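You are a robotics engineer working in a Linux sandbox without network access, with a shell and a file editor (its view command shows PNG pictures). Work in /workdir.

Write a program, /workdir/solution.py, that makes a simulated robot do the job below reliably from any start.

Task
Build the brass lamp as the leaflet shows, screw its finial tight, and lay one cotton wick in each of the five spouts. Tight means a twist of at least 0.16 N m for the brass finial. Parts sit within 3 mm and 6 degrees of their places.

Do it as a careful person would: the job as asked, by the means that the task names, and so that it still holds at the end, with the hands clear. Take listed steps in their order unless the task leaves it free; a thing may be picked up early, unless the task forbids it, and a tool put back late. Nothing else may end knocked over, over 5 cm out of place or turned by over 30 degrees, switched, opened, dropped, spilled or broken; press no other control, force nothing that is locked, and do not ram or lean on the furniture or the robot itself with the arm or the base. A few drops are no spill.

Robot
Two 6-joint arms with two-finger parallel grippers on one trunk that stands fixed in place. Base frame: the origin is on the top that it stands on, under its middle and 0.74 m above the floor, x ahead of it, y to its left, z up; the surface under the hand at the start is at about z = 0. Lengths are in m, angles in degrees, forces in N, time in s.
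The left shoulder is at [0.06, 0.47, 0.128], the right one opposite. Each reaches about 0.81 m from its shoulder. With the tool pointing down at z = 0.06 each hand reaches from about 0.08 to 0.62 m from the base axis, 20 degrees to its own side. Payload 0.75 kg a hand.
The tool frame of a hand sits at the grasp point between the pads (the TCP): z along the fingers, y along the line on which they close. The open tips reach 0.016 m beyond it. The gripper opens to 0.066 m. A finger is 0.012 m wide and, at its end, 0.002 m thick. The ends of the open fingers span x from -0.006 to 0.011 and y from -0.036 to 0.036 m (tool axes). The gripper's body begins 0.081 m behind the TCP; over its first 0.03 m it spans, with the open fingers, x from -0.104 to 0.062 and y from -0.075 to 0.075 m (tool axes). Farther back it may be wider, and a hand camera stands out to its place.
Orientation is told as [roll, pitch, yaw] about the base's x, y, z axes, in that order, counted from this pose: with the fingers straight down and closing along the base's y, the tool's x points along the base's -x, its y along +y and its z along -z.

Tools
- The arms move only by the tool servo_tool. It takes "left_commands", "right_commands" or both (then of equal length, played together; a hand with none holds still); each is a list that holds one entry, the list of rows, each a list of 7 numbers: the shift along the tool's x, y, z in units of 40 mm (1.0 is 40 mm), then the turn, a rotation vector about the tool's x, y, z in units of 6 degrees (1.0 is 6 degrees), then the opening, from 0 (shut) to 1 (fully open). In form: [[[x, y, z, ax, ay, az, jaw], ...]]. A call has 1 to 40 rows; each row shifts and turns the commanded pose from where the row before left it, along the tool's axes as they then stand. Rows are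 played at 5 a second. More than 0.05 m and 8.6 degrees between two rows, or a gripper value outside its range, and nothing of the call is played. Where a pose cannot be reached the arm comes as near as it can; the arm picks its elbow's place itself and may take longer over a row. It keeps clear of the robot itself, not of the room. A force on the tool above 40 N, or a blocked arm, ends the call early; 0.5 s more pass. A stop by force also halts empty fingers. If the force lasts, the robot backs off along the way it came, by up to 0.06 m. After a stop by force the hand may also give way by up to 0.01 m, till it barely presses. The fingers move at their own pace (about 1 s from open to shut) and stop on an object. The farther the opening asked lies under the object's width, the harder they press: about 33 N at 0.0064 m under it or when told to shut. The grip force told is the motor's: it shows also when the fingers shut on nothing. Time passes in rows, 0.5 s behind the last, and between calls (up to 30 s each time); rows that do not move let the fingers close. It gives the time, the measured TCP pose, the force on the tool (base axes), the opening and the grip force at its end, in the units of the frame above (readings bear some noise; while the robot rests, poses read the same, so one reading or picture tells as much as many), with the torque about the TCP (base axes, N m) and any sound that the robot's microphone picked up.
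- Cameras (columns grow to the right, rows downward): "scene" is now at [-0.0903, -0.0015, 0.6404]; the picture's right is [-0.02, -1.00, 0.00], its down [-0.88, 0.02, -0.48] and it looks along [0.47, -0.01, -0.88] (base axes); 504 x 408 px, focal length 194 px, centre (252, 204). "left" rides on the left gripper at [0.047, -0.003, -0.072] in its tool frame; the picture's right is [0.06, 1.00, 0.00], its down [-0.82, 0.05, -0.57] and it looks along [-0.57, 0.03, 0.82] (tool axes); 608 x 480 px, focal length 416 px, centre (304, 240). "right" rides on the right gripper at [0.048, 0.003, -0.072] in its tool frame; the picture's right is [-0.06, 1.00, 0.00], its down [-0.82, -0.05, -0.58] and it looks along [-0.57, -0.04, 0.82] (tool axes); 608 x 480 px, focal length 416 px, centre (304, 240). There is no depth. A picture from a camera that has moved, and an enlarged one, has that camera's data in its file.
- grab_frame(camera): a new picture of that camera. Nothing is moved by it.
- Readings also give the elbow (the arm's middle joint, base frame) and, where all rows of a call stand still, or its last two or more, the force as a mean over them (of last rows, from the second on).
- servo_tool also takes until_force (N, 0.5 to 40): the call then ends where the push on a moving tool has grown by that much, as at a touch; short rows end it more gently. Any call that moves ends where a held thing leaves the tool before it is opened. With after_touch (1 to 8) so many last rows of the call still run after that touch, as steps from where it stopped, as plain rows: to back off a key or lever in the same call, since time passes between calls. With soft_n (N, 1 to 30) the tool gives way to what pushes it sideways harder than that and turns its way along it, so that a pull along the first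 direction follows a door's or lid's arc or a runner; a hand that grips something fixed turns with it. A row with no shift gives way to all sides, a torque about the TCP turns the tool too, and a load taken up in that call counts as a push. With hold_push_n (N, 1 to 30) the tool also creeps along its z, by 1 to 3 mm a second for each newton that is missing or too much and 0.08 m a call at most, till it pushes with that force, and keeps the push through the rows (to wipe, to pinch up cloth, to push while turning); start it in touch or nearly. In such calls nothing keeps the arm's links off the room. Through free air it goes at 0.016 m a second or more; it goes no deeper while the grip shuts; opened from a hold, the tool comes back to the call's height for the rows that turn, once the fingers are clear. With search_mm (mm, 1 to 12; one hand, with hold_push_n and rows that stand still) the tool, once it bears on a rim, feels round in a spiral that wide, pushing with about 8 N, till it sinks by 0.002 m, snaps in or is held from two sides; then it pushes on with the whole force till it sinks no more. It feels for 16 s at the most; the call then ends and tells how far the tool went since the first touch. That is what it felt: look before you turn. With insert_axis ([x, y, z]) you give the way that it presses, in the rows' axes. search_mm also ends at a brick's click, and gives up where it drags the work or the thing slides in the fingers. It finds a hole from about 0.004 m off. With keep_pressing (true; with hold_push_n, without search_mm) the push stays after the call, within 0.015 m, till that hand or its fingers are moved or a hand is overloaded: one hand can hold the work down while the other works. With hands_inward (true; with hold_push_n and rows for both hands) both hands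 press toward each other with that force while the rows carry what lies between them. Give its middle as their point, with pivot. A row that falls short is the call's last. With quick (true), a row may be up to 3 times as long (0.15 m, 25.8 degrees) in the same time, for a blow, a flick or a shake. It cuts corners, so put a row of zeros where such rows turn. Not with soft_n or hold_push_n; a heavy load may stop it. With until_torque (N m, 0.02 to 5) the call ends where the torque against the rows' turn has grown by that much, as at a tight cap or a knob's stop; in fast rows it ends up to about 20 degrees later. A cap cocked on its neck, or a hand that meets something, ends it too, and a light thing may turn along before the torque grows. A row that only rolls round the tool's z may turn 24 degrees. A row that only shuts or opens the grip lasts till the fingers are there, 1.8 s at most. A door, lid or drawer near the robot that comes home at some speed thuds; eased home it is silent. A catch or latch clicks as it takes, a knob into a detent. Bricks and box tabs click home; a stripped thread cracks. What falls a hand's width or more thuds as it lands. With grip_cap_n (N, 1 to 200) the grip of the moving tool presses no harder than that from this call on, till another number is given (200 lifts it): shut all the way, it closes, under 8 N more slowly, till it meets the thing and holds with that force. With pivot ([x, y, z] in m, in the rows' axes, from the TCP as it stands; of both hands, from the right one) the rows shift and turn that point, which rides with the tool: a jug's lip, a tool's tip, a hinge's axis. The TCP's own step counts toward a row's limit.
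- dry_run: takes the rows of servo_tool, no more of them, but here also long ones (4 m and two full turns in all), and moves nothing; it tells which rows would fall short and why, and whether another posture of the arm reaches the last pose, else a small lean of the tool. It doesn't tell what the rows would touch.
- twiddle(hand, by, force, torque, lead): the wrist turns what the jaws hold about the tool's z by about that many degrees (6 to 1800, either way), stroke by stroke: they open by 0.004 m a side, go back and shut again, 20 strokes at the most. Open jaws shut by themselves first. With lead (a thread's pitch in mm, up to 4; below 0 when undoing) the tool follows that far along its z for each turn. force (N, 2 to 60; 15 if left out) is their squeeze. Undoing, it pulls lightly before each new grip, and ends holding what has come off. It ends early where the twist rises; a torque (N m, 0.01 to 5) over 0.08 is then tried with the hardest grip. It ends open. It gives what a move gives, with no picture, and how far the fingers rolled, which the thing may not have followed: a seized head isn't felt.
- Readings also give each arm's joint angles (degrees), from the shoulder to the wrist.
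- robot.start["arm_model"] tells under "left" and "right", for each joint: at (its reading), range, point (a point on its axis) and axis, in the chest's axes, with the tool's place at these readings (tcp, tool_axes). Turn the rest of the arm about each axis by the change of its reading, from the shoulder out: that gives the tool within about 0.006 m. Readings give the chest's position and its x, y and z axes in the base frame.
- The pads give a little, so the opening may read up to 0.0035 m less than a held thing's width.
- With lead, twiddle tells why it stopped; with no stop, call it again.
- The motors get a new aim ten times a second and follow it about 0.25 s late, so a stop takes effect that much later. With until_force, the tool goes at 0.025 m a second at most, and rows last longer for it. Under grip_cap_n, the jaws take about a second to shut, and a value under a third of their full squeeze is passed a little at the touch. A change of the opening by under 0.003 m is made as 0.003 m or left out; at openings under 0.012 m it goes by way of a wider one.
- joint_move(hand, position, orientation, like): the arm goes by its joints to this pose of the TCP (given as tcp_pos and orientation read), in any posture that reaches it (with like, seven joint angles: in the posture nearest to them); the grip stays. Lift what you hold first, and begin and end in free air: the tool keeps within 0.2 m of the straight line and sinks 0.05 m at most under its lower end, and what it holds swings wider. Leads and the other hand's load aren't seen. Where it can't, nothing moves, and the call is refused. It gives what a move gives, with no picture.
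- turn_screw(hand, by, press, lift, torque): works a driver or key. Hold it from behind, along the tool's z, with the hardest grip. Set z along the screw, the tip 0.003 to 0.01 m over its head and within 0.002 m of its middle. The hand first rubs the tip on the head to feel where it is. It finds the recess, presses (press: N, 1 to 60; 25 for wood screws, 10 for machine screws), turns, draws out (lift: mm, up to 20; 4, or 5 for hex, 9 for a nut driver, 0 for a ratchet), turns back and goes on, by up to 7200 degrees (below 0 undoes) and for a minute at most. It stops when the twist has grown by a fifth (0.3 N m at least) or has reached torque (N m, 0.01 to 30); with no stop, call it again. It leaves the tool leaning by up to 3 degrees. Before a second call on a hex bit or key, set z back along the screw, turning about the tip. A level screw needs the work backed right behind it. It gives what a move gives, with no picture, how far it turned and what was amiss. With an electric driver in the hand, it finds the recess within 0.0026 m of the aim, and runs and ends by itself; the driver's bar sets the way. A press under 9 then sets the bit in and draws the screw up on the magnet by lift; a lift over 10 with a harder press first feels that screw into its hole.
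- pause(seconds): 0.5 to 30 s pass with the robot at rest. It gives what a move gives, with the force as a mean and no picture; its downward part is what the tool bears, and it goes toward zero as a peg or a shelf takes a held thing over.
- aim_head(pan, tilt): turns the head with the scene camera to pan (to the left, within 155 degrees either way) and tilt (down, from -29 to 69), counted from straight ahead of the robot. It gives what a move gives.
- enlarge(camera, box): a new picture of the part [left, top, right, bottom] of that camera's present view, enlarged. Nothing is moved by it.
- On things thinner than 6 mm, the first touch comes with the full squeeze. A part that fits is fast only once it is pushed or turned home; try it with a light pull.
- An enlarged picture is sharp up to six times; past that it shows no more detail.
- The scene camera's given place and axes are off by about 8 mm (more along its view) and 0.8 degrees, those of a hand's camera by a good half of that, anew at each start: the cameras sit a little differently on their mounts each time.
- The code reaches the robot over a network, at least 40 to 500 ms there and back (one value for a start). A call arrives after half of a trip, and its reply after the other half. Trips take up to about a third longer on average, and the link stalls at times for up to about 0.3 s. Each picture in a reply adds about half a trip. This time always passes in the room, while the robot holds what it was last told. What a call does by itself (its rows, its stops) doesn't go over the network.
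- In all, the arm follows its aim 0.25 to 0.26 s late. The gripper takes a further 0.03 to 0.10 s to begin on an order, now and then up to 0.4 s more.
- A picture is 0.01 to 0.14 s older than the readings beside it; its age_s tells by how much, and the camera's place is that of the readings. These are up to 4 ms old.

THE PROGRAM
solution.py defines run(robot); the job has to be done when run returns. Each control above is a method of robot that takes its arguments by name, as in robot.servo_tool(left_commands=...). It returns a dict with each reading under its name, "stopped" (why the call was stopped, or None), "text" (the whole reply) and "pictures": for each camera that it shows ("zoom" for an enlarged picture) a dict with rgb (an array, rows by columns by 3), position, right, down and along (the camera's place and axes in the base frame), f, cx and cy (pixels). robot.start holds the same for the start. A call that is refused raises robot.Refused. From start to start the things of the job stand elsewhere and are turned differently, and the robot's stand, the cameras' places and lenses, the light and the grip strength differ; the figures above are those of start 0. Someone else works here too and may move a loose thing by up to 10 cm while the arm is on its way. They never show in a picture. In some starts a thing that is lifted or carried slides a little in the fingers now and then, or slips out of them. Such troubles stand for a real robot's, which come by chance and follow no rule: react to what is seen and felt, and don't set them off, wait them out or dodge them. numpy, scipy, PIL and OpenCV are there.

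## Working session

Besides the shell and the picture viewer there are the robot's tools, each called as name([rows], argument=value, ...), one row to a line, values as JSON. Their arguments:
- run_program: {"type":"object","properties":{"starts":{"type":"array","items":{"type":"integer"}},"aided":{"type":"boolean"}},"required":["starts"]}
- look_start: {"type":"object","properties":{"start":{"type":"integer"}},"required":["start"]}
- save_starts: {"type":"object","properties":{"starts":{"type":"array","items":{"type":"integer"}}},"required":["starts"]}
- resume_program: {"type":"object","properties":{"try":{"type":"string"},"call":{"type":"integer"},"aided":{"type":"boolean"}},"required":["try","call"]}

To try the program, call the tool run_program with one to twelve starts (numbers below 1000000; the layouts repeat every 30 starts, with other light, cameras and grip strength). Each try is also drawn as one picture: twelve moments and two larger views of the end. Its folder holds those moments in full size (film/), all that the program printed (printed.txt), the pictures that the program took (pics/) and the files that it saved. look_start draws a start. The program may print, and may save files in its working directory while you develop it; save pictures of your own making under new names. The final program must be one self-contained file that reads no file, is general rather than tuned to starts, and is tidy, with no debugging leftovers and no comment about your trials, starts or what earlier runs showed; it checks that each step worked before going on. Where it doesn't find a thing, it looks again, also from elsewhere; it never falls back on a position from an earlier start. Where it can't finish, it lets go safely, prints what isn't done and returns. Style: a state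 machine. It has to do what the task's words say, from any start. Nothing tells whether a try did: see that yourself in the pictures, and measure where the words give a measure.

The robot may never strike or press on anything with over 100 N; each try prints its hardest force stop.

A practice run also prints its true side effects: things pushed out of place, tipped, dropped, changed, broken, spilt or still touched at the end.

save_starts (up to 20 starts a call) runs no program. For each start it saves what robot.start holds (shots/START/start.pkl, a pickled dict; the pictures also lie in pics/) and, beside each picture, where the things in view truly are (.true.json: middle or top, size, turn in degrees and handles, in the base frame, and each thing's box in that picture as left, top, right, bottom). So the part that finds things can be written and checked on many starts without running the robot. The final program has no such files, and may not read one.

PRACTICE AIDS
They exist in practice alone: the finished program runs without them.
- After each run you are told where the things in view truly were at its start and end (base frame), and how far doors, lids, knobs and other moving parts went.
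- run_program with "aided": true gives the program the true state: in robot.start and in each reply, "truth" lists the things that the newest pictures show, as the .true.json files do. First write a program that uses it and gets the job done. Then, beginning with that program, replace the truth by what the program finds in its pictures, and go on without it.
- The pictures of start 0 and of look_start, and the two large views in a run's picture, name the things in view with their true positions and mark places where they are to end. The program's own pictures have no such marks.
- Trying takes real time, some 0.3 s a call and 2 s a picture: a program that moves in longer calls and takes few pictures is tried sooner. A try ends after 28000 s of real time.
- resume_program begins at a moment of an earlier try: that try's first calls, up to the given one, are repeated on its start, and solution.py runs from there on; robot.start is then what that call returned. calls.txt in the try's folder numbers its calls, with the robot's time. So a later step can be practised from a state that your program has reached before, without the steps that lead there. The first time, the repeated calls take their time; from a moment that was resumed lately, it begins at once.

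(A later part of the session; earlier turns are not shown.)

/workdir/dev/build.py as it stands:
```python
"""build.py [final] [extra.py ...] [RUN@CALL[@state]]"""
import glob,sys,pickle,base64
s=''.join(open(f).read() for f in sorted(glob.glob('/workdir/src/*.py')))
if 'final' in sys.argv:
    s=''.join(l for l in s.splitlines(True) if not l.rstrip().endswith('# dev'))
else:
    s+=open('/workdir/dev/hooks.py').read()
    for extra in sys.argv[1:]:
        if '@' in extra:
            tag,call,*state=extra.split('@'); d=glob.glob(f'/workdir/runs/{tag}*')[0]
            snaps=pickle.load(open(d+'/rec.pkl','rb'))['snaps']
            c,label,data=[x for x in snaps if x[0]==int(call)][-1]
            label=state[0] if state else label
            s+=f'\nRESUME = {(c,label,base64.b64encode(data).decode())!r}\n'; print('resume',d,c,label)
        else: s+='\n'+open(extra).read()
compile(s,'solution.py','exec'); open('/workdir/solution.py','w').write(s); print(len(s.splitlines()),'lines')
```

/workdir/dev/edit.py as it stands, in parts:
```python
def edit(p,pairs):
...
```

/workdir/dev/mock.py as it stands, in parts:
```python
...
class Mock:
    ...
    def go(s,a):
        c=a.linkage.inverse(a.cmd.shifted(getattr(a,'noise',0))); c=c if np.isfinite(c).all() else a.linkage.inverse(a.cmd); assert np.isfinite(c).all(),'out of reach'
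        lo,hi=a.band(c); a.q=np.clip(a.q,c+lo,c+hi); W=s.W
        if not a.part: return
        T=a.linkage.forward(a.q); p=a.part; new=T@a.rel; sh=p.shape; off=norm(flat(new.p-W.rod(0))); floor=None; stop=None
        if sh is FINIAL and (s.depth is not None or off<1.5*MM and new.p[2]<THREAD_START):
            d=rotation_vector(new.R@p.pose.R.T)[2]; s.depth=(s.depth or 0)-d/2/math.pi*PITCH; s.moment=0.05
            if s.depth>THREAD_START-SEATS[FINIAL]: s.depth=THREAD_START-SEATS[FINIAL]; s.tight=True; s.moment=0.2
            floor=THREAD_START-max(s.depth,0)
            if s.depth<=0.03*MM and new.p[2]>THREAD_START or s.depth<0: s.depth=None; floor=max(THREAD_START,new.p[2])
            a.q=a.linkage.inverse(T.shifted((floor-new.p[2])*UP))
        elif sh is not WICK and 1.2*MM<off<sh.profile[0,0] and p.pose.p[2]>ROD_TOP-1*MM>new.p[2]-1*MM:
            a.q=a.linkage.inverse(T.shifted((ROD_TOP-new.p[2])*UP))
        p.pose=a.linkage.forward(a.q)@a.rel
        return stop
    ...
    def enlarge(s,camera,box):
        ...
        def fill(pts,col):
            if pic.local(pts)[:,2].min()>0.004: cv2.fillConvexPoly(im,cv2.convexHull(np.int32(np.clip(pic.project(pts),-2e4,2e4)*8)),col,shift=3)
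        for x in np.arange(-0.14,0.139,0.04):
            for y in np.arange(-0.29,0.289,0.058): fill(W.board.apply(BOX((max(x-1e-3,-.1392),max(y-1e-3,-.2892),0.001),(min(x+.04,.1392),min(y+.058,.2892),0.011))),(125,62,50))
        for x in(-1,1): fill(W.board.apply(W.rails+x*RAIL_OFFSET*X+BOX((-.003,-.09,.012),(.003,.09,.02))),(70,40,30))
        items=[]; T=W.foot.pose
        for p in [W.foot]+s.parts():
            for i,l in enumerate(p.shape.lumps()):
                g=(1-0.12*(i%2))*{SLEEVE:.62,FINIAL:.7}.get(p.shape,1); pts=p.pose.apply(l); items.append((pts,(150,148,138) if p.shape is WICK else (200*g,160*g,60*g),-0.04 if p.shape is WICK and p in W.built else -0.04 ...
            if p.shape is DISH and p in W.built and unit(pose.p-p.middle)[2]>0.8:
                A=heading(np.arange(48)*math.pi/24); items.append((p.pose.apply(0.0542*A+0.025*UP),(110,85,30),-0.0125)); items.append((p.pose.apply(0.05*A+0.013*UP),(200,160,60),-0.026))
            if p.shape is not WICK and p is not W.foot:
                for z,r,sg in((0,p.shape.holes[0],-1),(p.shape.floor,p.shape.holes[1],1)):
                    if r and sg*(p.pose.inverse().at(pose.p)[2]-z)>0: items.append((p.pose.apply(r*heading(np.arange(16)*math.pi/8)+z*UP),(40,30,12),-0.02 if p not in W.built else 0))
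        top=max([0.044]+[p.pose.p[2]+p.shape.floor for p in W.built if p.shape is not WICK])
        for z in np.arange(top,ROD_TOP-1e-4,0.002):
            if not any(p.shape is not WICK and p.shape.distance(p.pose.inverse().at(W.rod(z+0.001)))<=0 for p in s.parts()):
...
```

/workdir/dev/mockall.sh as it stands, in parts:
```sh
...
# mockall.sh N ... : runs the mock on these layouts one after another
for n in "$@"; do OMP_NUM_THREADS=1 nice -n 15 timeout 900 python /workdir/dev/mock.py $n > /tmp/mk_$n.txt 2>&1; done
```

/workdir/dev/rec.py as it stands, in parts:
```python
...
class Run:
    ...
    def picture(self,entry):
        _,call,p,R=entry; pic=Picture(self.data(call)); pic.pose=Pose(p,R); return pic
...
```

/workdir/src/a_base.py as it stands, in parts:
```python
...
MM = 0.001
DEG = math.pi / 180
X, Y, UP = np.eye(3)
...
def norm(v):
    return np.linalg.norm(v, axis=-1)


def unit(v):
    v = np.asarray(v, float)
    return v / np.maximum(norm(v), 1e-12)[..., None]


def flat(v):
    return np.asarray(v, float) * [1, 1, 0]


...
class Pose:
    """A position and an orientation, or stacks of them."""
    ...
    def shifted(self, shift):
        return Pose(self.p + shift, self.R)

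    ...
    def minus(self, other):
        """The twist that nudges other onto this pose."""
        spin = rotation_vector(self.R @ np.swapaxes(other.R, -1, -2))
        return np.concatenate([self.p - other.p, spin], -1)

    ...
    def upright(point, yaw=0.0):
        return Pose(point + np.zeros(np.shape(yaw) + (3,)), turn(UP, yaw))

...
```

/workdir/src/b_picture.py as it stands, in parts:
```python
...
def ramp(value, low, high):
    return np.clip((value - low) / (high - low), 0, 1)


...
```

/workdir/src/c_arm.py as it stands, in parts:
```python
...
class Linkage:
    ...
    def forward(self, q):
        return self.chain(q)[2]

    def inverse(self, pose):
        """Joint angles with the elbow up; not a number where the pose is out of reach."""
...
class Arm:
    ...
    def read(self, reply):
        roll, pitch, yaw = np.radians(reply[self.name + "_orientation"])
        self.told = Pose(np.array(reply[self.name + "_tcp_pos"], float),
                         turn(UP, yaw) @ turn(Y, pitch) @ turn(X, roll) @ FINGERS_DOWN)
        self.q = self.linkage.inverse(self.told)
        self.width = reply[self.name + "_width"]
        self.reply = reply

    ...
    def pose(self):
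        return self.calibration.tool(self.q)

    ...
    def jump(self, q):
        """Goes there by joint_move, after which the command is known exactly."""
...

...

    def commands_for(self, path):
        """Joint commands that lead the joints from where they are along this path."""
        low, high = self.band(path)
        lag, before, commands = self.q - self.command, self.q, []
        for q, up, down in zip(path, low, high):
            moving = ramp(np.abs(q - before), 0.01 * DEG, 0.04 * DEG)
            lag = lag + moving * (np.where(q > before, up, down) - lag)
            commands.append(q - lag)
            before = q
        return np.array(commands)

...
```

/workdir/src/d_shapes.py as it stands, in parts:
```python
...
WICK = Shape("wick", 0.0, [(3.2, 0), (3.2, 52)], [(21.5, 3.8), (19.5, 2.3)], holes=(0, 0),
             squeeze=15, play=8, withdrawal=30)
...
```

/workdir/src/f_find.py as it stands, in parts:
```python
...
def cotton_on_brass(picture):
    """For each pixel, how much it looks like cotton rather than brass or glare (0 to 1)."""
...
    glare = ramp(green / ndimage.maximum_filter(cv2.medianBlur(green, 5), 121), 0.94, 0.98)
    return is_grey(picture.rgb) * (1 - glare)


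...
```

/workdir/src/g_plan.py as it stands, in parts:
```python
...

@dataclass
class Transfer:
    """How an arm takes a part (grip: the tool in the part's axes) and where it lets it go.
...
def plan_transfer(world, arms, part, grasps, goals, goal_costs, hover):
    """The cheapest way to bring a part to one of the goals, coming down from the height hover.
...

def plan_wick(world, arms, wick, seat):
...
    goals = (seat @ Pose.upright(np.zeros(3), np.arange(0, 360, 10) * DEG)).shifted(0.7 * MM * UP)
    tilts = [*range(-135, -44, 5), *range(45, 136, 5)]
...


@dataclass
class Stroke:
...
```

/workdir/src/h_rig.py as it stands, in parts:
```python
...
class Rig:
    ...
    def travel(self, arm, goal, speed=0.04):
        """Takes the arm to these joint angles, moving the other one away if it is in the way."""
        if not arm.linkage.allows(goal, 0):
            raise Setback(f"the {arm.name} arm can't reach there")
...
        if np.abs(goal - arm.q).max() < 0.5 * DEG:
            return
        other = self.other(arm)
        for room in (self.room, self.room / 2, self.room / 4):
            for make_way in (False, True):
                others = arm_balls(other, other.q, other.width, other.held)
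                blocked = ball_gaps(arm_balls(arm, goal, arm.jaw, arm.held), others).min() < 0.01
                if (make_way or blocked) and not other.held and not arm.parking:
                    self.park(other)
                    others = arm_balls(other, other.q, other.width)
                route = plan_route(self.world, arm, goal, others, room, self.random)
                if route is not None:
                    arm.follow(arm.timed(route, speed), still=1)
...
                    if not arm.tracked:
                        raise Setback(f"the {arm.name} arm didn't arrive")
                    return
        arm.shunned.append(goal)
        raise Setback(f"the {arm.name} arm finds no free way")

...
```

```bash
cd /workdir && grep -n "def cotton_on_brass" -A6 src/f_find.py && grep -n "jump(" src/*.py && cat > /tmp/e2.py <<'E'
exec(open('/workdir/dev/edit.py').read())
edit('src/f_find.py', [('''    green = picture.rgb[..., 1]
    glare =''', '''    green = ndimage.grey_opening(picture.rgb[..., 1], 7)
    glare =''')])
edit('src/c_arm.py', [('''    def commands_for(self''', '''    def regain_track(self):
        """Makes the command known again, drawing a nearly straight arm in a little for it."""
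        if not self.tracked:
            tool = self.linkage.forward(self.q)
            inward = unit(flat(self.linkage.shoulder - tool.p)) * ramp(self.q[2], 30 * DEG, 20 * DEG)
            self.jump(self.linkage.inverse(tool.shifted(4 * MM * inward)))

    def commands_for(self''')])
edit('src/h_rig.py', [('''        if not arm.tracked:
            arm.jump(arm.q)
''', '''        arm.regain_track()
'''),
('''                    arm.tracked = np.abs(arm.q - goal).max() < 3 * DEG
''', '''                    miss = arm.pose.minus(arm.calibration.tool(goal))
                    arm.tracked = norm(miss[:3]) < 0.02 and norm(miss[3:]) < 5 * DEG
''')])
edit('src/i_job.py', [('''            if not arm.tracked:
                arm.jump(arm.q)
''', '''            arm.regain_track()
''')])
edit('src/g_plan.py', [(('''def plan_wick''', '''@dataclass
class Stroke'''), '''def plan_wick(world, arms, wick, seat):
    """To its seat in the dish, rolled about its length if that helps; the deeper grip is preferred."""
    goals = (seat @ Pose.upright(np.zeros(3), np.arange(0, 360, 10) * DEG)).shifted(0.7 * MM * UP)
    tilts = [*range(-135, -44, 5), *range(45, 136, 5)]
    grasps = list(WICK.grasps(tilts))
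    plans = [plan_transfer(world, arms, wick, some, goals, cost, seat.p[2] + 0.04)
             for some, cost in ((grasps[:len(tilts)], 0.0), (grasps[len(tilts):], 1.5))]
    return min(filter(None, plans), key=lambda plan: plan.cost, default=None)


''')])
edit('dev/mock.py', [("(235,232,220) if p.shape is WICK", "(150,148,138) if p.shape is WICK"),
 ("c=a.linkage.inverse(a.cmd.shifted(getattr(a,'noise',0))); assert", "c=a.linkage.inverse(a.cmd.shifted(getattr(a,'noise',0))); c=c if np.isfinite(c).all() else a.linkage.inverse(a.cmd); assert")])
E
python /tmp/e2.py && python dev/build.py && ( (OMP_NUM_THREADS=1 python dev/mock.py slide 18 > /tmp/m18.txt 2>&1 &) ; OMP_NUM_THREADS=1 python dev/mock.py drop10 3 > /tmp/m3.txt 2>&1; sleep 25; grep -E "Setback|mock|RESULT|plan wick|held wick|Trace|Error" /tmp/m18.txt | tail -40 | cut -c1-170;  grep -E "Setback|mock|RESULT|Trace|Error|plan wick" /tmp/m3.txt | tail -20 | cut -c1-200 )
```

```text
162:def cotton_on_brass(picture):
163-    """For each pixel, how much it looks like cotton rather than brass or glare (0 to 1)."""
164-    green = picture.rgb[..., 1]
165-    glare = ramp(green / ndimage.maximum_filter(cv2.medianBlur(green, 5), 121), 0.94, 0.98)
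166-    return is_grey(picture.rgb) * (1 - glare)
167-
168-
src/c_arm.py:202:    def jump(self, q):
src/h_rig.py:40:            arm.jump(arm.q)
src/i_job.py:84:            arm.jump(arm.joints(arm.pose.shifted(0.025 * UP + 0.04 * inward)))
src/i_job.py:730:                arm.jump(arm.q)
2737 lines
[396   666] plan wick lay_wick right 1.39 tilt 90.00 goal [  0.73  19.99 203.9 ] [ 62.   7. 121.  -0.  52.  62.] [ 57.  27.  53.   5.  91. -31.]
[404   682] held wick 0.07 7 [-0.02  0.    0.6 ]
  (mock wick miss [ 0.42 -1.05 -0.75] )
[410   690] plan wick lay_wick right 1.25 tilt 90.00 goal [ 19.23   5.48 203.9 ] [ 59.   2. 127.  -0.  51.  59.] [56. 27. 54. -6. 92. 39.]
[419   709] held wick 0.07 7 [-0.02  0.    0.69]
  (mock wick slides)
  (mock wick miss [-4.89  0.02 -1.72] )
[425   717] plan wick lay_wick right 1.39 tilt 80.00 goal [-18.78   6.87 203.9 ] [ 60.  -5. 137. -13.  44.  69.] [61. 23. 59. -0. 98. 81.]
[433   731] held wick 1.00 14 [0.87 0.03 1.23]
  (mock wick miss [-0.25  0.04 -0.2 ] )
[439   739] plan wick lay_wick right 1.38 tilt 90.00 goal [ 11.16 -16.6  203.9 ] [ 50.  -8. 139.  -0.  49.  51.] [ 55.  25.  57. -10. 102. 110.]
[447   754] held wick 0.07 7 [-0.02  0.    0.78]
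  (mock wick miss [-1.03 -0.53  0.77] )
[452   761] plan wick lay_wick right 2.06 tilt 85.00 goal [-12.34 -15.74 203.9 ] [  49.   -6.  137.   -3.   59. -129.] [ 56.  21.  63.   0. 101.   5.]
[460   781] held wick 1.00 14 [0.94 0.03 1.17]
  (mock wick miss [ 0.63  0.55 -0.59] )
[468   794] plan wick lay_wick right 2.05 tilt 90.00 goal [ 19.23   5.48 203.9 ] [56. 27. 54. -6. 92. 39.] [56. 27. 54. -6. 92. 39.]
[476   808] held wick 0.06 8 [-0.02  0.    0.92]
  (mock wick miss [ 0.27  0.87 -2.35] )
RESULT 18 built 14 tight True loose [] time 829 cpu 95 calls 486
  (mock drop)
Setback: the right arm was stopped: the held thing left the tool
[431   724] plan wick lay_wick left 10.56 tilt 75.00 goal [  0.77  19.99 203.9 ] [-74.  48.  55.  11.  54.  99.] [ -60.   31.   49.   13.   85. -143.]
  (mock wick miss [ 0.4  -0.65 -0.55] )
[447   757] plan wick lay_wick right 7.12 tilt 90.00 goal [ 19.25   5.44 203.9 ] [  55.   13.  112.    0.   55. -125.] [47. 34. 45. 12. 83. 30.]
  (mock wick miss [ 0.11 -0.55 -0.12] )
[462   790] plan wick lay_wick right 3.18 tilt 75.00 goal [-18.77   6.91 203.9 ] [ 59.   5. 125. -19.  44.  72.] [59. 30. 48. -3. 91. 82.]
  (mock wick miss [-1.87 -0.71  0.2 ] )
[475   811] plan wick lay_wick right 3.05 tilt 75.00 goal [ 11.12 -16.62 203.9 ] [ 55.  -0. 132. -19.  41.  69.] [ 49.  29.  50.   2.  90. -76.]
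  (mock wick miss [ 0.39  1.53 -1.35] )
[490   835] plan wick lay_wick right 1.99 tilt 75.00 goal [-12.37 -15.71 203.9 ] [ 51.  -5. 137. -18.  39.  64.] [55. 28. 51. -0. 96.  3.]
  (mock wick miss [-0.21  0.49 -0.39] )
RESULT 3 built 14 tight True loose [] time 872 cpu 78 calls 508
```

```bash
cd /workdir && rm -rf /tmp/src_v5 && cp -r src /tmp/src_v5 && python dev/build.py && df -h /workdir | tail -1
```

```text
2737 lines
/dev/vda        252G  3.4G   78G   5% /
```

run_program(starts=[36,38,39,40,41,42,45,46,47,49,50,51], aided=true)

```text
start 36: the program ran to its end; ended at 956 s after 472 calls; force stops 0; side effects: none; picture: runs/017_start36/film.png
truly, at the start (base frame, m): brass lamp foot middle [0.277, 0.078, 0.12], turned 90.0 degrees; brass bell piece middle [0.31, 0.326, 0.028], turned -103.0 degrees; brass large collar middle [0.153, 0.146, 0.018], turned -88.0 degrees; brass vase piece middle [0.37, 0.224, 0.035], turned -25.0 degrees; brass small collar middle [0.18, 0.229, 0.018], turned -21.0 degrees; brass stem bead middle [0.122, 0.329, 0.022], turned 103.0 degrees; brass flared piece middle [0.252, 0.216, 0.025], turned 90.0 degrees; brass top sleeve middle [0.097, 0.18, 0.009], turned 126.0 degrees; brass oil dish middle [0.305, -0.107, 0.025], turned -80.0 degrees; cotton wick middle [0.167, -0.027, 0.023], turned 0.0 degrees; cotton wick middle [0.167, -0.062, 0.023], turned 0.0 degrees; cotton wick middle [0.167, -0.097, 0.023], turned 0.0 degrees; cotton wick middle [0.167, -0.132, 0.023], turned 0.0 degrees; cotton wick middle [0.167, -0.167, 0.023], turned 0.0 degrees; brass finial middle [0.165, 0.023, 0.024], turned -153.0 degrees; red work board middle [0.252, 0.078, 0.01], turned -90.0 degrees
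truly, at the end (base frame, m): brass lamp foot middle [0.279, 0.076, 0.12], turned 90.0 degrees; brass bell piece middle [0.279, 0.076, 0.06], turned -126.0 degrees; brass large collar middle [0.278, 0.076, 0.081], turned -68.0 degrees; brass vase piece middle [0.278, 0.076, 0.109], turned -58.0 degrees; brass top sleeve middle [0.279, 0.075, 0.209], turned 147.0 degrees; brass oil dish middle [0.282, 0.074, 0.2], turned -26.0 degrees; cotton wick middle [0.311, 0.108, 0.208], turned 47.0 degrees; cotton wick middle [0.257, 0.116, 0.208], turned -62.0 degrees; cotton wick middle [0.319, 0.058, 0.208], turned -26.0 degrees; cotton wick middle [0.232, 0.069, 0.208], turned 10.0 degrees; cotton wick middle [0.273, 0.029, 0.208], turned 82.0 degrees; brass finial middle [0.279, 0.076, 0.249], turned -7.0 degrees; orange t-shirt middle [0.53, -0.351, 0.036], its own corners (two of the hem, then the upper outer ends) [[0.609, -0.347, 0.005], [0.537, -0.355, 0.005], [0.481, -0.253, 0.005], [0.585, -0.428, 0.005]], the middle of its top edge [0.446, -0.328, 0.009], 20% lying open; laundry tub middle [0.533, -0.342, 0.035], turned -90.0 degrees; shallow tiffin tin middle [0.282, -0.622, 0.023], turned 90.0 degrees; shallow tiffin tin middle [0.137, -0.622, 0.023], turned 90.0 degrees
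 88. -31.]
[421   844] STATE pick
[423   851] close look [ -2.19 -36.91   0.  ] 179.66
[423   851] close look [ 0.15 -1.21  0.  ] 179.88
[425   855]      settle [ 0.35 -0.22 -0.67]
[426   857] closed 6.10 6.40 17.10
[427   859] STATE lay_wick
[429   864] dish 0.84 108 [ 0.21 -0.38 -1.  ] [-0.1  -0.44  0.31] [-1.87  0.17  1.78]
[429   864] held wick 0.08 7 [-0.01  0.    0.51]
[430   866]      settle [ 1.26 -0.97  1.42]
[431   868]      settle [ 0.86 -0.68  0.23]
[432   870]      settle [ 0.86 -0.48  1.42]
[433   871]      settle [0.17 0.12 0.72]
[436   874] STATE choose
[436   874] plan wick lay_wick left 3.90 tilt 80.00 goal [-19.66  -3.69 203.9 ] [-81.  52.  46.   6.  72. -81.] [-64.  16.  70.  -3.  95. -72.]
[436   874] STATE pick
[438   881] close look [  0.51 -36.64   0.  ] 0.12
[438   881] close look [ 0.13 -0.98  0.  ] 0.19
[440   885]      settle [0.19 0.94 0.83]
[441   887] closed 6.10 6.40 17.30
[442   889] STATE lay_wick
[444   894] dish 0.56 139 [0.05 0.06 0.04] [ 0.01 -0.01  0.51] [-1.71  0.05  1.14]
[444   894] held wick 0.52 14 [ 0.48 -0.   -0.18]
[445   896]      settle [-0.28 -0.37  1.27]
[446   898]      settle [-0.39  0.56 -0.47]
[449   901] STATE choose
[449   901] plan wick lay_wick right 4.07 tilt 65.00 goal [ -2.56 -19.84 203.9 ] [ 85.   4. 128. -31.  49. 107.] [ 65.  30.  49.   7.  86. -17.]
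[449   901] STATE pick
[451   907] close look [-0.05 -0.82  0.  ] 0.60
[453   912]      settle [-1.3  -0.61 -0.38]
[454   913] closed 6.10 6.40 26.00
[455   915] STATE lay_wick
[458   923] dish 0.66 126 [-0.38 -0.51  1.27] [ 0.18 -0.25  0.02] [-0.47 -0.41  0.  ]
[458   923] held wick 0.65 14 [0.41 0.03 0.38]
[459   926]      settle [-0.17 -1.36  2.78]
[460   928]      settle [-0.97  0.25  1.99]
[461   929]      settle [-0.38  0.18  1.29]
[462   931]      settle [-0.37  0.08  1.39]
[463   932]      settle [ 0.34 -0.15  1.66]
[464   934]      settle [ 0.49 -0.02 -1.  ]
[467   937] STATE choose
[467   937] STATE inspect
[470   947] dish 0.93 283 [ 0.59 -0.12  0.09] [ 0.06 -0.33  0.12] [-1.58 -0.29  1.17]
[470   947]   wick score 0.93
[470   947]   wick score 0.91
[470   947]   wick score 0.85
[470   947]   wick score 0.84
[470   947]   wick score 0.81
[470   947]   wick off [-0.14 -2.01  0.16] 1.49
[470   947]   wick off [-0.16  0.35 -0.13] 0.35
[470   947]   wick off [ 0.01 -1.    1.01] 0.20
[470   947]   wick off [-0.16  1.41 -0.66] 0.35
[470   947]   wick off [0.01 0.75 1.62] 0.20
[470   947] STATE finish
The lamp is built.
[472   956] STATE end

start 38: the program ran to its end; ended at 1005 s after 442 calls; force stops 0; side effects: none; picture: runs/017_start38/film.png
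truly, at the start (base frame, m): brass lamp foot middle [0.277, 0.078, 0.12], turned 90.0 degrees; brass bell piece middle [0.369, 0.346, 0.028], turned 68.0 degrees; brass large collar middle [0.155, 0.198, 0.018], turned 176.0 degrees; brass vase piece middle [0.347, 0.202, 0.035], turned -103.0 degrees; brass small collar middle [0.127, 0.326, 0.018], turned 34.0 degrees; brass stem bead middle [0.263, 0.338, 0.022], turned -154.0 degrees; brass flared piece middle [0.249, 0.194, 0.025], turned -55.0 degrees; brass top sleeve middle [0.177, 0.053, 0.021], turned -92.0 degrees; brass oil dish middle [0.305, -0.107, 0.025], turned -80.0 degrees; cotton wick middle [0.167, -0.062, 0.023], turned 0.0 degrees; cotton wick middle [0.167, -0.167, 0.023], turned 0.0 degrees; brass finial middle [0.044, 0.138, 0.012], turned -158.0 degrees; brass lamp leaflet middle [0.516, 0.082, 0.133], turned -90.0 degrees; red work board middle [0.252, 0.078, 0.01], turned -90.0 degrees; orange t-shirt middle [0.53, -0.351, 0.036], its own corners (two of the hem, then the upper outer ends) [[0.609, -0.347, 0.005], [0.537, -0.355, 0.005], [0.481, -0.253, 0.005], [0.585, -0.428, 0.005]], the middle of its top edge [0.446, -0.328, 0.009], 20% lying open; laundry tub middle [0.533, -0.342, 0.035], turned -90.0 degrees
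truly, at the end (base frame, m): brass lamp foot middle [0.277, 0.077, 0.12], turned 90.0 degrees; brass bell piece middle [0.277, 0.077, 0.06], turned 50.0 degrees; brass large collar middle [0.277, 0.077, 0.081], turned -153.0 degrees; brass vase piece middle [0.276, 0.077, 0.109], turned -130.0 degrees; brass top sleeve middle [0.278, 0.077, 0.209], turned -144.0 degrees; brass oil dish middle [0.281, 0.075, 0.2], turned -26.0 degrees; cotton wick middle [0.308, 0.108, 0.208], turned 46.0 degrees; cotton wick middle [0.257, 0.117, 0.208], turned -62.0 degrees; cotton wick middle [0.317, 0.057, 0.208], turned -26.0 degrees; cotton wick middle [0.232, 0.071, 0.208], turned 10.0 degrees; cotton wick middle [0.269, 0.031, 0.208], turned 81.0 degrees; brass finial middle [0.277, 0.077, 0.249], turned -116.0 degrees; orange t-shirt middle [0.53, -0.351, 0.036], its own corners (two of the hem, then the upper outer ends) [[0.609, -0.347, 0.005], [0.537, -0.355, 0.005], [0.481, -0.253, 0.005], [0.585, -0.428, 0.005]], the middle of its top edge [0.446, -0.328, 0.009], 20% lying open; laundry tub middle [0.533, -0.342, 0.035], turned -90.0 degrees; shallow tiffin tin middle [0.282, -0.622, 0.023], turned 90.0 degrees; brass lamp leaflet middle [0.516, 0.082, 0.133], turned -90.0 degrees
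9 14 [-0.15  0.   -0.22]
[393   882]      settle [-0.46 -0.43  0.72]
[394   884]      settle [-0.31 -0.6   1.12]
[395   886]      settle [ 0.33 -0.19  0.32]
[398   890] STATE choose
[398   890] plan wick lay_wick left 3.52 tilt 90.00 goal [ 17.9   -8.92 203.9 ] [-78.  44.  61.  -3.  67. -78.] [-60.  20.  65.   4.  87. -34.]
[398   890] STATE pick
[400   897] close look [ -2.13 -35.39   0.  ] 179.75
[400   897] close look [-0.76 -0.21  0.  ] 179.85
[402   901]      settle [-0.13  0.48 -0.78]
[403   904] closed 6.00 6.40 17.30
[404   906] STATE lay_wick
[406   911] dish 0.86 103 [-1.16 -0.66  0.33] [ 0.23 -0.43  0.37] [-0.96 -0.44 -0.54]
[406   911] held wick 0.18 8 [-0.03 -0.   -0.02]
[407   914]      settle [0.4  0.58 0.85]
[408   916]      settle [0.21 0.48 0.06]
[411   920] STATE choose
[411   920] plan wick lay_wick left 4.10 tilt 80.00 goal [-19.73  -3.3  203.9 ] [-82.  52.  46.   8.  72.  94.] [-66.  15.  71.  -1.  94. 104.]
[411   920] STATE pick
[413   928] close look [-0.34 -0.09  0.  ] 0.11
[415   933]      settle [-0.31  0.11 -0.02]
[416   936] closed 6.00 6.40 17.60
[417   937] STATE lay_wick
[419   941] dish 0.91 108 [0.95 0.   0.24] [ 0.22 -0.61  0.14] [-2.14 -0.92  0.01]
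[419   941] held wick 0.85 14 [-0.08 -0.   -0.19]
[420   944]      settle [-1.33  0.17  0.03]
[421   946]      settle [-0.13  0.83  0.32]
[424   951] STATE choose
[424   951] plan wick lay_wick right 4.22 tilt 65.00 goal [ -2.96 -19.78 203.9 ] [ 84.   4. 129. -30.  49. 108.] [ 65.  30.  49.   7.  85. -15.]
[424   951] STATE pick
[426   957] close look [-1.25 -0.17  0.  ] 0.19
[428   961]      settle [-0.15  0.28 -0.28]
[429   964] closed 6.30 6.40 17.00
[430   966] STATE lay_wick
[433   977] dish 0.64 147 [-0.39 -0.52  0.56] [ 0.21 -0.44  0.04] [-2.26 -0.21  0.  ]
[433   977] held wick 0.71 14 [ 0.19  0.   -0.17]
[434   980]      settle [0.58 0.2  1.88]
[435   982]      settle [0.05 0.28 0.16]
[438   986] STATE choose
[438   986] STATE inspect
[441   996] dish 0.93 282 [ 0.23 -0.03  0.21] [ 0.19 -0.53  0.09] [-1.39 -1.1  -0.26]
[441   996]   wick score 0.92
[441   996]   wick score 0.91
[441   996]   wick score 0.85
[441   996]   wick score 0.84
[441   996]   wick score 0.81
[441   996]   wick off [-0.16 -0.76  0.04] 0.35
[441   996]   wick off [-0.16 -1.12 -1.07] 0.35
[441   996]   wick off [ 0.01 -1.47  1.28] 0.20
[441   996]   wick off [-0.16 -0.08 -0.18] 1.52
[441   996]   wick off [-0.16 -0.51 -0.48] 1.52
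[441   996] STATE finish
The lamp is built.
[442  1004] STATE end

start 39: the program ran to its end; ended at 1036 s after 573 calls; force stops 0; side effects: none; picture: runs/017_start39/film.png
truly, at the start (base frame, m): brass lamp foot middle [0.315, -0.039, 0.12], turned -93.0 degrees; brass bell piece middle [0.365, 0.209, 0.028], turned -147.0 degrees; brass large collar middle [0.168, 0.107, 0.018], turned 47.0 degrees; brass vase piece middle [0.373, 0.131, 0.035], turned 11.0 degrees; brass small collar middle [0.2, 0.241, 0.018], turned -97.0 degrees; brass stem bead middle [0.267, 0.171, 0.022], turned 54.0 degrees; brass flared piece middle [0.302, 0.116, 0.025], turned 90.0 degrees; brass top sleeve middle [0.174, 0.042, 0.021], turned -160.0 degrees; brass oil dish middle [0.355, -0.207, 0.025], turned -80.0 degrees; cotton wick middle [0.217, -0.232, 0.023], turned 0.0 degrees; brass finial middle [0.191, -0.074, 0.024], turned 166.0 degrees; red work board middle [0.302, -0.022, 0.01], turned -90.0 degrees; brass lamp leaflet middle [0.583, 0.018, 0.133], turned -90.0 degrees
truly, at the end (base frame, m): brass lamp foot middle [0.31, -0.053, 0.12], turned -85.0 degrees; brass bell piece middle [0.311, -0.053, 0.06], turned -171.0 degrees; brass large collar middle [0.311, -0.052, 0.081], turned 55.0 degrees; brass vase piece middle [0.31, -0.053, 0.109], turned -72.0 degrees; brass small collar middle [0.311, -0.053, 0.137], turned -150.0 degrees; brass stem bead middle [0.31, -0.052, 0.153], turned 21.0 degrees; brass top sleeve middle [0.31, -0.053, 0.209], turned 150.0 degrees; brass oil dish middle [0.312, -0.057, 0.2], turned -63.0 degrees; cotton wick middle [0.317, -0.015, 0.207], turned 83.0 degrees; cotton wick middle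 [0.352, -0.046, 0.208], turned 8.0 degrees; cotton wick middle [0.273, -0.036, 0.207], turned -28.0 degrees; cotton wick middle [0.331, -0.092, 0.208], turned -64.0 degrees; cotton wick middle [0.28, -0.084, 0.208], turned 45.0 degrees; brass finial middle [0.31, -0.053, 0.249], turned 49.0 degrees; orange t-shirt middle [0.58, -0.451, 0.036], its own corners (two of the hem, then the upper outer ends) [[0.659, -0.447, 0.005], [0.587, -0.455, 0.005], [0.531, -0.353, 0.005], [0.635, -0.528, 0.005]], the middle of its top edge [0.496, -0.428, 0.009], 20% lying open; laundry tub middle [0.583, -0.442, 0.035], turned -90.0 degrees
   966] STATE pick
[539   975] dish 0.71 94 [-0.27  0.26 -1.5 ] [0.23 0.07 0.38] [-2.31 -3.59 -0.69]
[541   979]      settle [-0.4  -0.87  0.34]
[542   980] closed 8.00 6.40 25.30
[543   982] STATE lay_wick
[545   983] dish 0.79 85 [ 0.45 -0.33  0.26] [ 0.25 -0.2   0.25] [-2.84 -3.33 -2.05]
[545   983] held wick 0.57 14 [-0.72  0.02 13.25]
[546   985]      settle [ 0.11  4.07 13.34]
[547   987]      settle [0.32 3.41 9.68]
[548   989]      settle [ 1.2   4.73 16.71]
[549   991]      settle [ 0.54  3.03 16.41]
[552   994] STATE choose
[552   994] STATE inspect
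[554  1000] dish 0.94 286 [-2.93 -9.66  0.42] [ 0.36 -0.19  7.66] [-2.65 -3.69 -1.56]
[554  1000]   wick score 0.91
[554  1000]   wick score 0.80
[554  1000]   wick score 0.77
[554  1000]   wick score 0.75
[554  1000]   wick score 0.73
[554  1000]   wick off [-0.16  0.29 -1.41] 0.35
[554  1000]   wick off [-0.36  0.63 -2.57] 1.52
[554  1000]   wick off [-0.32  1.6  -2.36] 0.35
[554  1000]   wick off [-0.67  0.07 -6.99] 3.31
[554  1000]   wick off [-0.17  1.   -1.5 ] 0.35
[554  1000] STATE choose
[554  1000] plan wick lay_wick right 4.29 tilt 95.00 goal [  5.59  19.2  203.9 ] [ 58.  29.  50.   4.  90. -21.] [ 58.  30.  50.   3.  88. -18.]
[554  1000] STATE pick
[556  1009] dish 0.11 105 [-2.49 -2.14  0.28] [0.03 0.05 0.56] [-2.65 -3.69 -1.56]
[558  1013]      settle [ 0.09 -4.19  8.66]
[559  1014]      settle [ 0.13 -3.74  8.59]
Setback: the fingers don't get round the wick
[559  1014] STATE recover
[562  1018] STATE survey
[567  1024] foot again 0.73 63 [ -4.35 -12.45  -0.1 ]
[567  1024]    foot [311.64 -54.74  28.  ] 0.00 0.00
[567  1024] STATE calibrate_arms
[567  1024] STATE choose
[567  1024] STATE find_dish
[569  1025] foot again 0.80 63 [ 0.04 -0.28 -0.15]
[570  1025] dish from the head [0.32 0.28 0.26 0.26 0.24 0.31 0.36 0.62 0.62 0.39 0.33 0.3 ] [-1.35 -0.62  0.64] [-0.45 -0.19  7.44]
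[570  1025] STATE choose
[570  1025] STATE inspect
[572  1030] dish 0.94 287 [1.59 3.57 0.83] [ 0.41 -0.19  0.22] [-2.65 -3.69 -1.56]
[572  1030]   wick score 0.77
[572  1030]   wick score 0.76
[572  1030]   wick score 0.74
[572  1030]   wick score 0.71
[572  1030]   wick score 0.71
[572  1030]   wick off [-0.16 -0.18 -1.25] 0.35
[572  1030]   wick off [-0.41  1.03 -2.86] 1.52
[572  1030]   wick off [-0.4   1.75 -2.83] 0.35
[572  1030]   wick off [-0.17  0.99 -1.5 ] 1.52
[572  1030]   wick off [-0.42  0.33 -3.08] 3.10
[572  1030] STATE finish
Not done: 3 of the spouts have no wick in place.
[573  1036] STATE end

start 40: the program ran to its end; ended at 1141 s after 584 calls; force stops 0; side effects: none; picture: runs/017_start40/film.png
truly, at the start (base frame, m): brass lamp foot middle [0.312, 0.091, 0.12], turned 169.0 degrees; brass bell piece middle [0.424, 0.352, 0.028], turned 139.0 degrees; brass large collar middle [0.213, 0.227, 0.018], turned 90.0 degrees; brass vase piece middle [0.419, 0.192, 0.035], turned -91.0 degrees; brass small collar middle [0.188, 0.29, 0.018], turned 179.0 degrees; brass stem bead middle [0.274, 0.351, 0.022], turned -125.0 degrees; brass flared piece middle [0.337, 0.207, 0.025], turned 19.0 degrees; brass top sleeve middle [0.199, 0.142, 0.021], turned 30.0 degrees; brass oil dish middle [0.357, -0.097, 0.025], turned -80.0 degrees; brass finial middle [0.138, 0.204, 0.012], turned -17.0 degrees; red work board middle [0.304, 0.087, 0.01], turned -90.0 degrees; brass lamp leaflet middle [0.562, 0.082, 0.133], turned -88.0 degrees; orange t-shirt middle [0.58, -0.351, 0.036], its own corners (two of the hem, then the upper outer ends) [[0.659, -0.346, 0.005], [0.587, -0.355, 0.005], [0.531, -0.253, 0.005], [0.635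, -0.428, 0.005]], the middle of its top edge [0.496, -0.328, 0.009], 20% lying open; laundry tub middle [0.583, -0.342, 0.035], turned -90.0 degrees
truly, at the end (base frame, m): brass lamp foot middle [0.312, 0.09, 0.12], turned 169.0 degrees; brass bell piece middle [0.312, 0.091, 0.06], turned 100.0 degrees; brass large collar middle [0.312, 0.091, 0.082], turned 64.0 degrees; brass vase piece middle [0.312, 0.09, 0.109], turned -107.0 degrees; brass small collar middle [0.313, 0.09, 0.137], turned -164.0 degrees; brass oil dish middle [0.315, 0.087, 0.2], turned -47.0 degrees; cotton wick middle [0.306, 0.136, 0.208], turned 97.0 degrees; cotton wick middle [0.352, 0.109, 0.208], turned 25.0 degrees; cotton wick middle [0.265, 0.098, 0.208], turned -11.0 degrees; cotton wick middle [0.343, 0.056, 0.208], turned -47.0 degrees; cotton wick middle [0.291, 0.049, 0.208], turned 61.0 degrees; brass finial middle [0.312, 0.09, 0.249], turned 67.0 degrees; orange t-shirt middle [0.58, -0.351, 0.036], its own corners (two of the hem, then the upper outer ends) [[0.659, -0.346, 0.005], [0.587, -0.355, 0.005], [0.531, -0.253, 0.005], [0.635, -0.428, 0.005]], the middle of its top edge [0.496, -0.328, 0.009], 20% lying open; shallow tiffin tin middle [0.332, -0.622, 0.023], turned 90.0 degrees; laundry tub middle [0.583, -0.342, 0.035], turned -90.0 degrees; shallow tiffin tin middle [0.187, -0.622, 0.023], turned 90.0 degrees
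]
[537  1058] closed 6.00 6.40 23.80
[538  1059] STATE lay_wick
[540  1061] dish 0.60 151 [-0.19 -0.1   0.26] [-0.36  0.03  0.14] [0.26 1.03 3.76]
[540  1061] held wick 0.43 14 [0.51 0.02 2.19]
[541  1063]      settle [ 0.06 -0.84  2.22]
[542  1065]      settle [ 0.04 -0.9   1.33]
[543  1066]      settle [-0.12 -0.48  0.21]
[546  1070] STATE choose
[546  1070] plan wick lay_wick left 1.52 tilt 90.00 goal [ 13.57 -14.69 203.9 ] [-59.  22.  63.   7.  85.  -8.] [-59.  22.  63.   7.  85.  -9.]
[546  1070] STATE pick
[548  1076] dish 0.95 120 [ 0.05  0.35 -0.51] [ 0.09  0.12 -0.08] [0.06 0.95 3.99]
[550  1081]      settle [ 0.35 -0.16  0.74]
[551  1082] closed 6.00 6.40 22.80
[552  1084] STATE lay_wick
[554  1085] dish 0.90 111 [-0.14  0.44  0.42] [-0.13  0.13 -0.21] [0.11 1.23 3.37]
[554  1085] held wick 0.43 7 [-0.05  0.    1.87]
[555  1088]      settle [-0.94 -0.27  2.  ]
[556  1089]      settle [ 1.01 -0.21 -4.04]
[557  1090]      settle [ 0.44 -0.05  2.49]
[558  1092]      settle [-1.5   0.35  2.44]
[559  1093]      settle [-1.41 -0.02 -0.03]
[560  1095]      settle [-0.4  -0.4  -1.09]
[563  1098] STATE choose
[563  1098] plan wick lay_wick left 1.54 tilt 85.00 goal [ -9.78 -17.45 203.9 ] [-61.  24.  60.   1.  94.  61.] [-62.  24.  60.   1.  93.  59.]
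[563  1098] STATE pick
[565  1104] dish 0.92 129 [ 1.29 -0.17  0.13] [-0.08 -0.2  -0.39] [-0.11  1.6   3.8 ]
[567  1108]      settle [-0.75  0.71  1.81]
[568  1110]      settle [ 0.92 -2.38  0.53]
[569  1111]      settle [-0.11  0.09  1.88]
[570  1113]      settle [1.14 0.83 2.01]
[571  1114]      settle [0.86 0.49 0.09]
[572  1115] closed 6.00 6.40 23.20
[573  1117] STATE lay_wick
[575  1118] dish 0.90 117 [ 0.02 -0.9  -0.42] [ 1.02 -0.57  0.57] [0.85 1.59 3.91]
[575  1118] held wick 0.28 14 [ 0.  -0.   0.1]
[576  1121]      settle [-1.27  0.15  0.62]
[577  1123]      settle [-1.22  0.21  0.93]
[578  1124]      settle [0.55 0.18 0.95]
[581  1128] STATE choose
[581  1128] STATE inspect
[583  1135] dish 0.93 288 [-0.71  0.31  1.01] [-0.   -0.36 -0.16] [1.07 0.11 2.57]
[583  1135]   wick score 0.93
[583  1135]   wick score 0.83
[583  1135]   wick score 0.80
[583  1135]   wick score 0.77
[583  1135]   wick score 0.69
[583  1135]   wick off [-0.13 -0.27  0.19] 1.49
[583  1135]   wick off [0.   1.07 0.98] 0.20
[583  1135]   wick off [-0.16 -0.31 -0.47] 0.35
[583  1135]   wick off [-0.16 -1.19  0.01] 1.52
[583  1135]   wick off [0.01 0.99 1.01] 1.49
[583  1135] STATE finish
The lamp is built.
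[584  1141] STATE end

start 41: the program ran to its end; ended at 915 s after 514 calls; force stops 0; side effects: none; picture: runs/017_start41/film.png
truly, at the start (base frame, m): brass lamp foot middle [0.377, 0.028, 0.12], turned 90.0 degrees; brass bell piece middle [0.396, 0.295, 0.028], turned -54.0 degrees; brass large collar middle [0.224, 0.175, 0.018], turned -62.0 degrees; brass vase piece middle [0.467, 0.162, 0.035], turned 175.0 degrees; brass small collar middle [0.26, 0.273, 0.018], turned 153.0 degrees; brass stem bead middle [0.326, 0.27, 0.022], turned -145.0 degrees; brass flared piece middle [0.342, 0.144, 0.025], turned -153.0 degrees; brass top sleeve middle [0.281, -0.021, 0.021], turned -129.0 degrees; brass oil dish middle [0.412, -0.168, 0.025], turned 21.0 degrees; brass finial middle [0.23, -0.018, 0.024], turned -73.0 degrees; red work board middle [0.352, 0.028, 0.01], turned -90.0 degrees; brass lamp leaflet middle [0.623, 0.005, 0.133], turned -91.0 degrees; orange t-shirt middle [0.63, -0.401, 0.036], its own corners (two of the hem, then the upper outer ends) [[0.709, -0.396, 0.005], [0.637, -0.405, 0.005], [0.581, -0.303, 0.005], [0.685, -0.478, 0.005]], the middle of its top edge [0.546, -0.378, 0.009], 20% lying open
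truly, at the end (base frame, m): brass lamp foot middle [0.375, 0.03, 0.12], turned 90.0 degrees; brass bell piece middle [0.375, 0.03, 0.06], turned -114.0 degrees; brass large collar middle [0.374, 0.03, 0.081], turned -88.0 degrees; brass vase piece middle [0.375, 0.03, 0.109], turned 134.0 degrees; brass small collar middle [0.374, 0.03, 0.137], turned 97.0 degrees; brass top sleeve middle [0.374, 0.03, 0.209], turned -89.0 degrees; brass oil dish middle [0.374, 0.034, 0.2], turned 101.0 degrees; cotton wick middle [0.415, 0.051, 0.208], turned -150.0 degrees; cotton wick middle [0.366, 0.074, 0.208], turned -78.0 degrees; cotton wick middle [0.409, -0.001, 0.208], turned -43.0 degrees; cotton wick middle [0.328, 0.036, 0.208], turned -8.0 degrees; cotton wick middle [0.355, -0.012, 0.208], turned 65.0 degrees; brass finial middle [0.375, 0.03, 0.249], turned -4.0 degrees; orange t-shirt middle [0.63, -0.401, 0.036], its own corners (two of the hem, then the upper outer ends) [[0.709, -0.396, 0.005], [0.637, -0.405, 0.005], [0.581, -0.303, 0.005], [0.685, -0.478, 0.005]], the middle of its top edge [0.546, -0.378, 0.009], 20% lying open; shallow tiffin tin middle [0.382, -0.672, 0.023], turned 90.0 degrees; laundry tub middle [0.633, -0.392, 0.035], turned -90.0 degrees
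truly, parts that move: light switch rocker turns from -7 (shut) to 7 (open) degrees: 7 at the start, 7 to 7 on the way, 7 at the end
.73 -0.27 -1.08]
[464   823]      settle [ 0.2   0.86 -0.64]
[465   824] closed 6.00 6.40 28.30
[466   826] STATE lay_wick
[469   834] dish 0.72 92 [ 2.72 -2.62 -0.54] [-0.04 -0.32  0.38] [-2.56  1.87  0.  ]
[469   834] held wick 0.37 14 [ 0.   -0.    0.74]
[470   836]      settle [ 0.23 -1.44 -2.99]
[471   837]      settle [ 0.08 -0.51  2.34]
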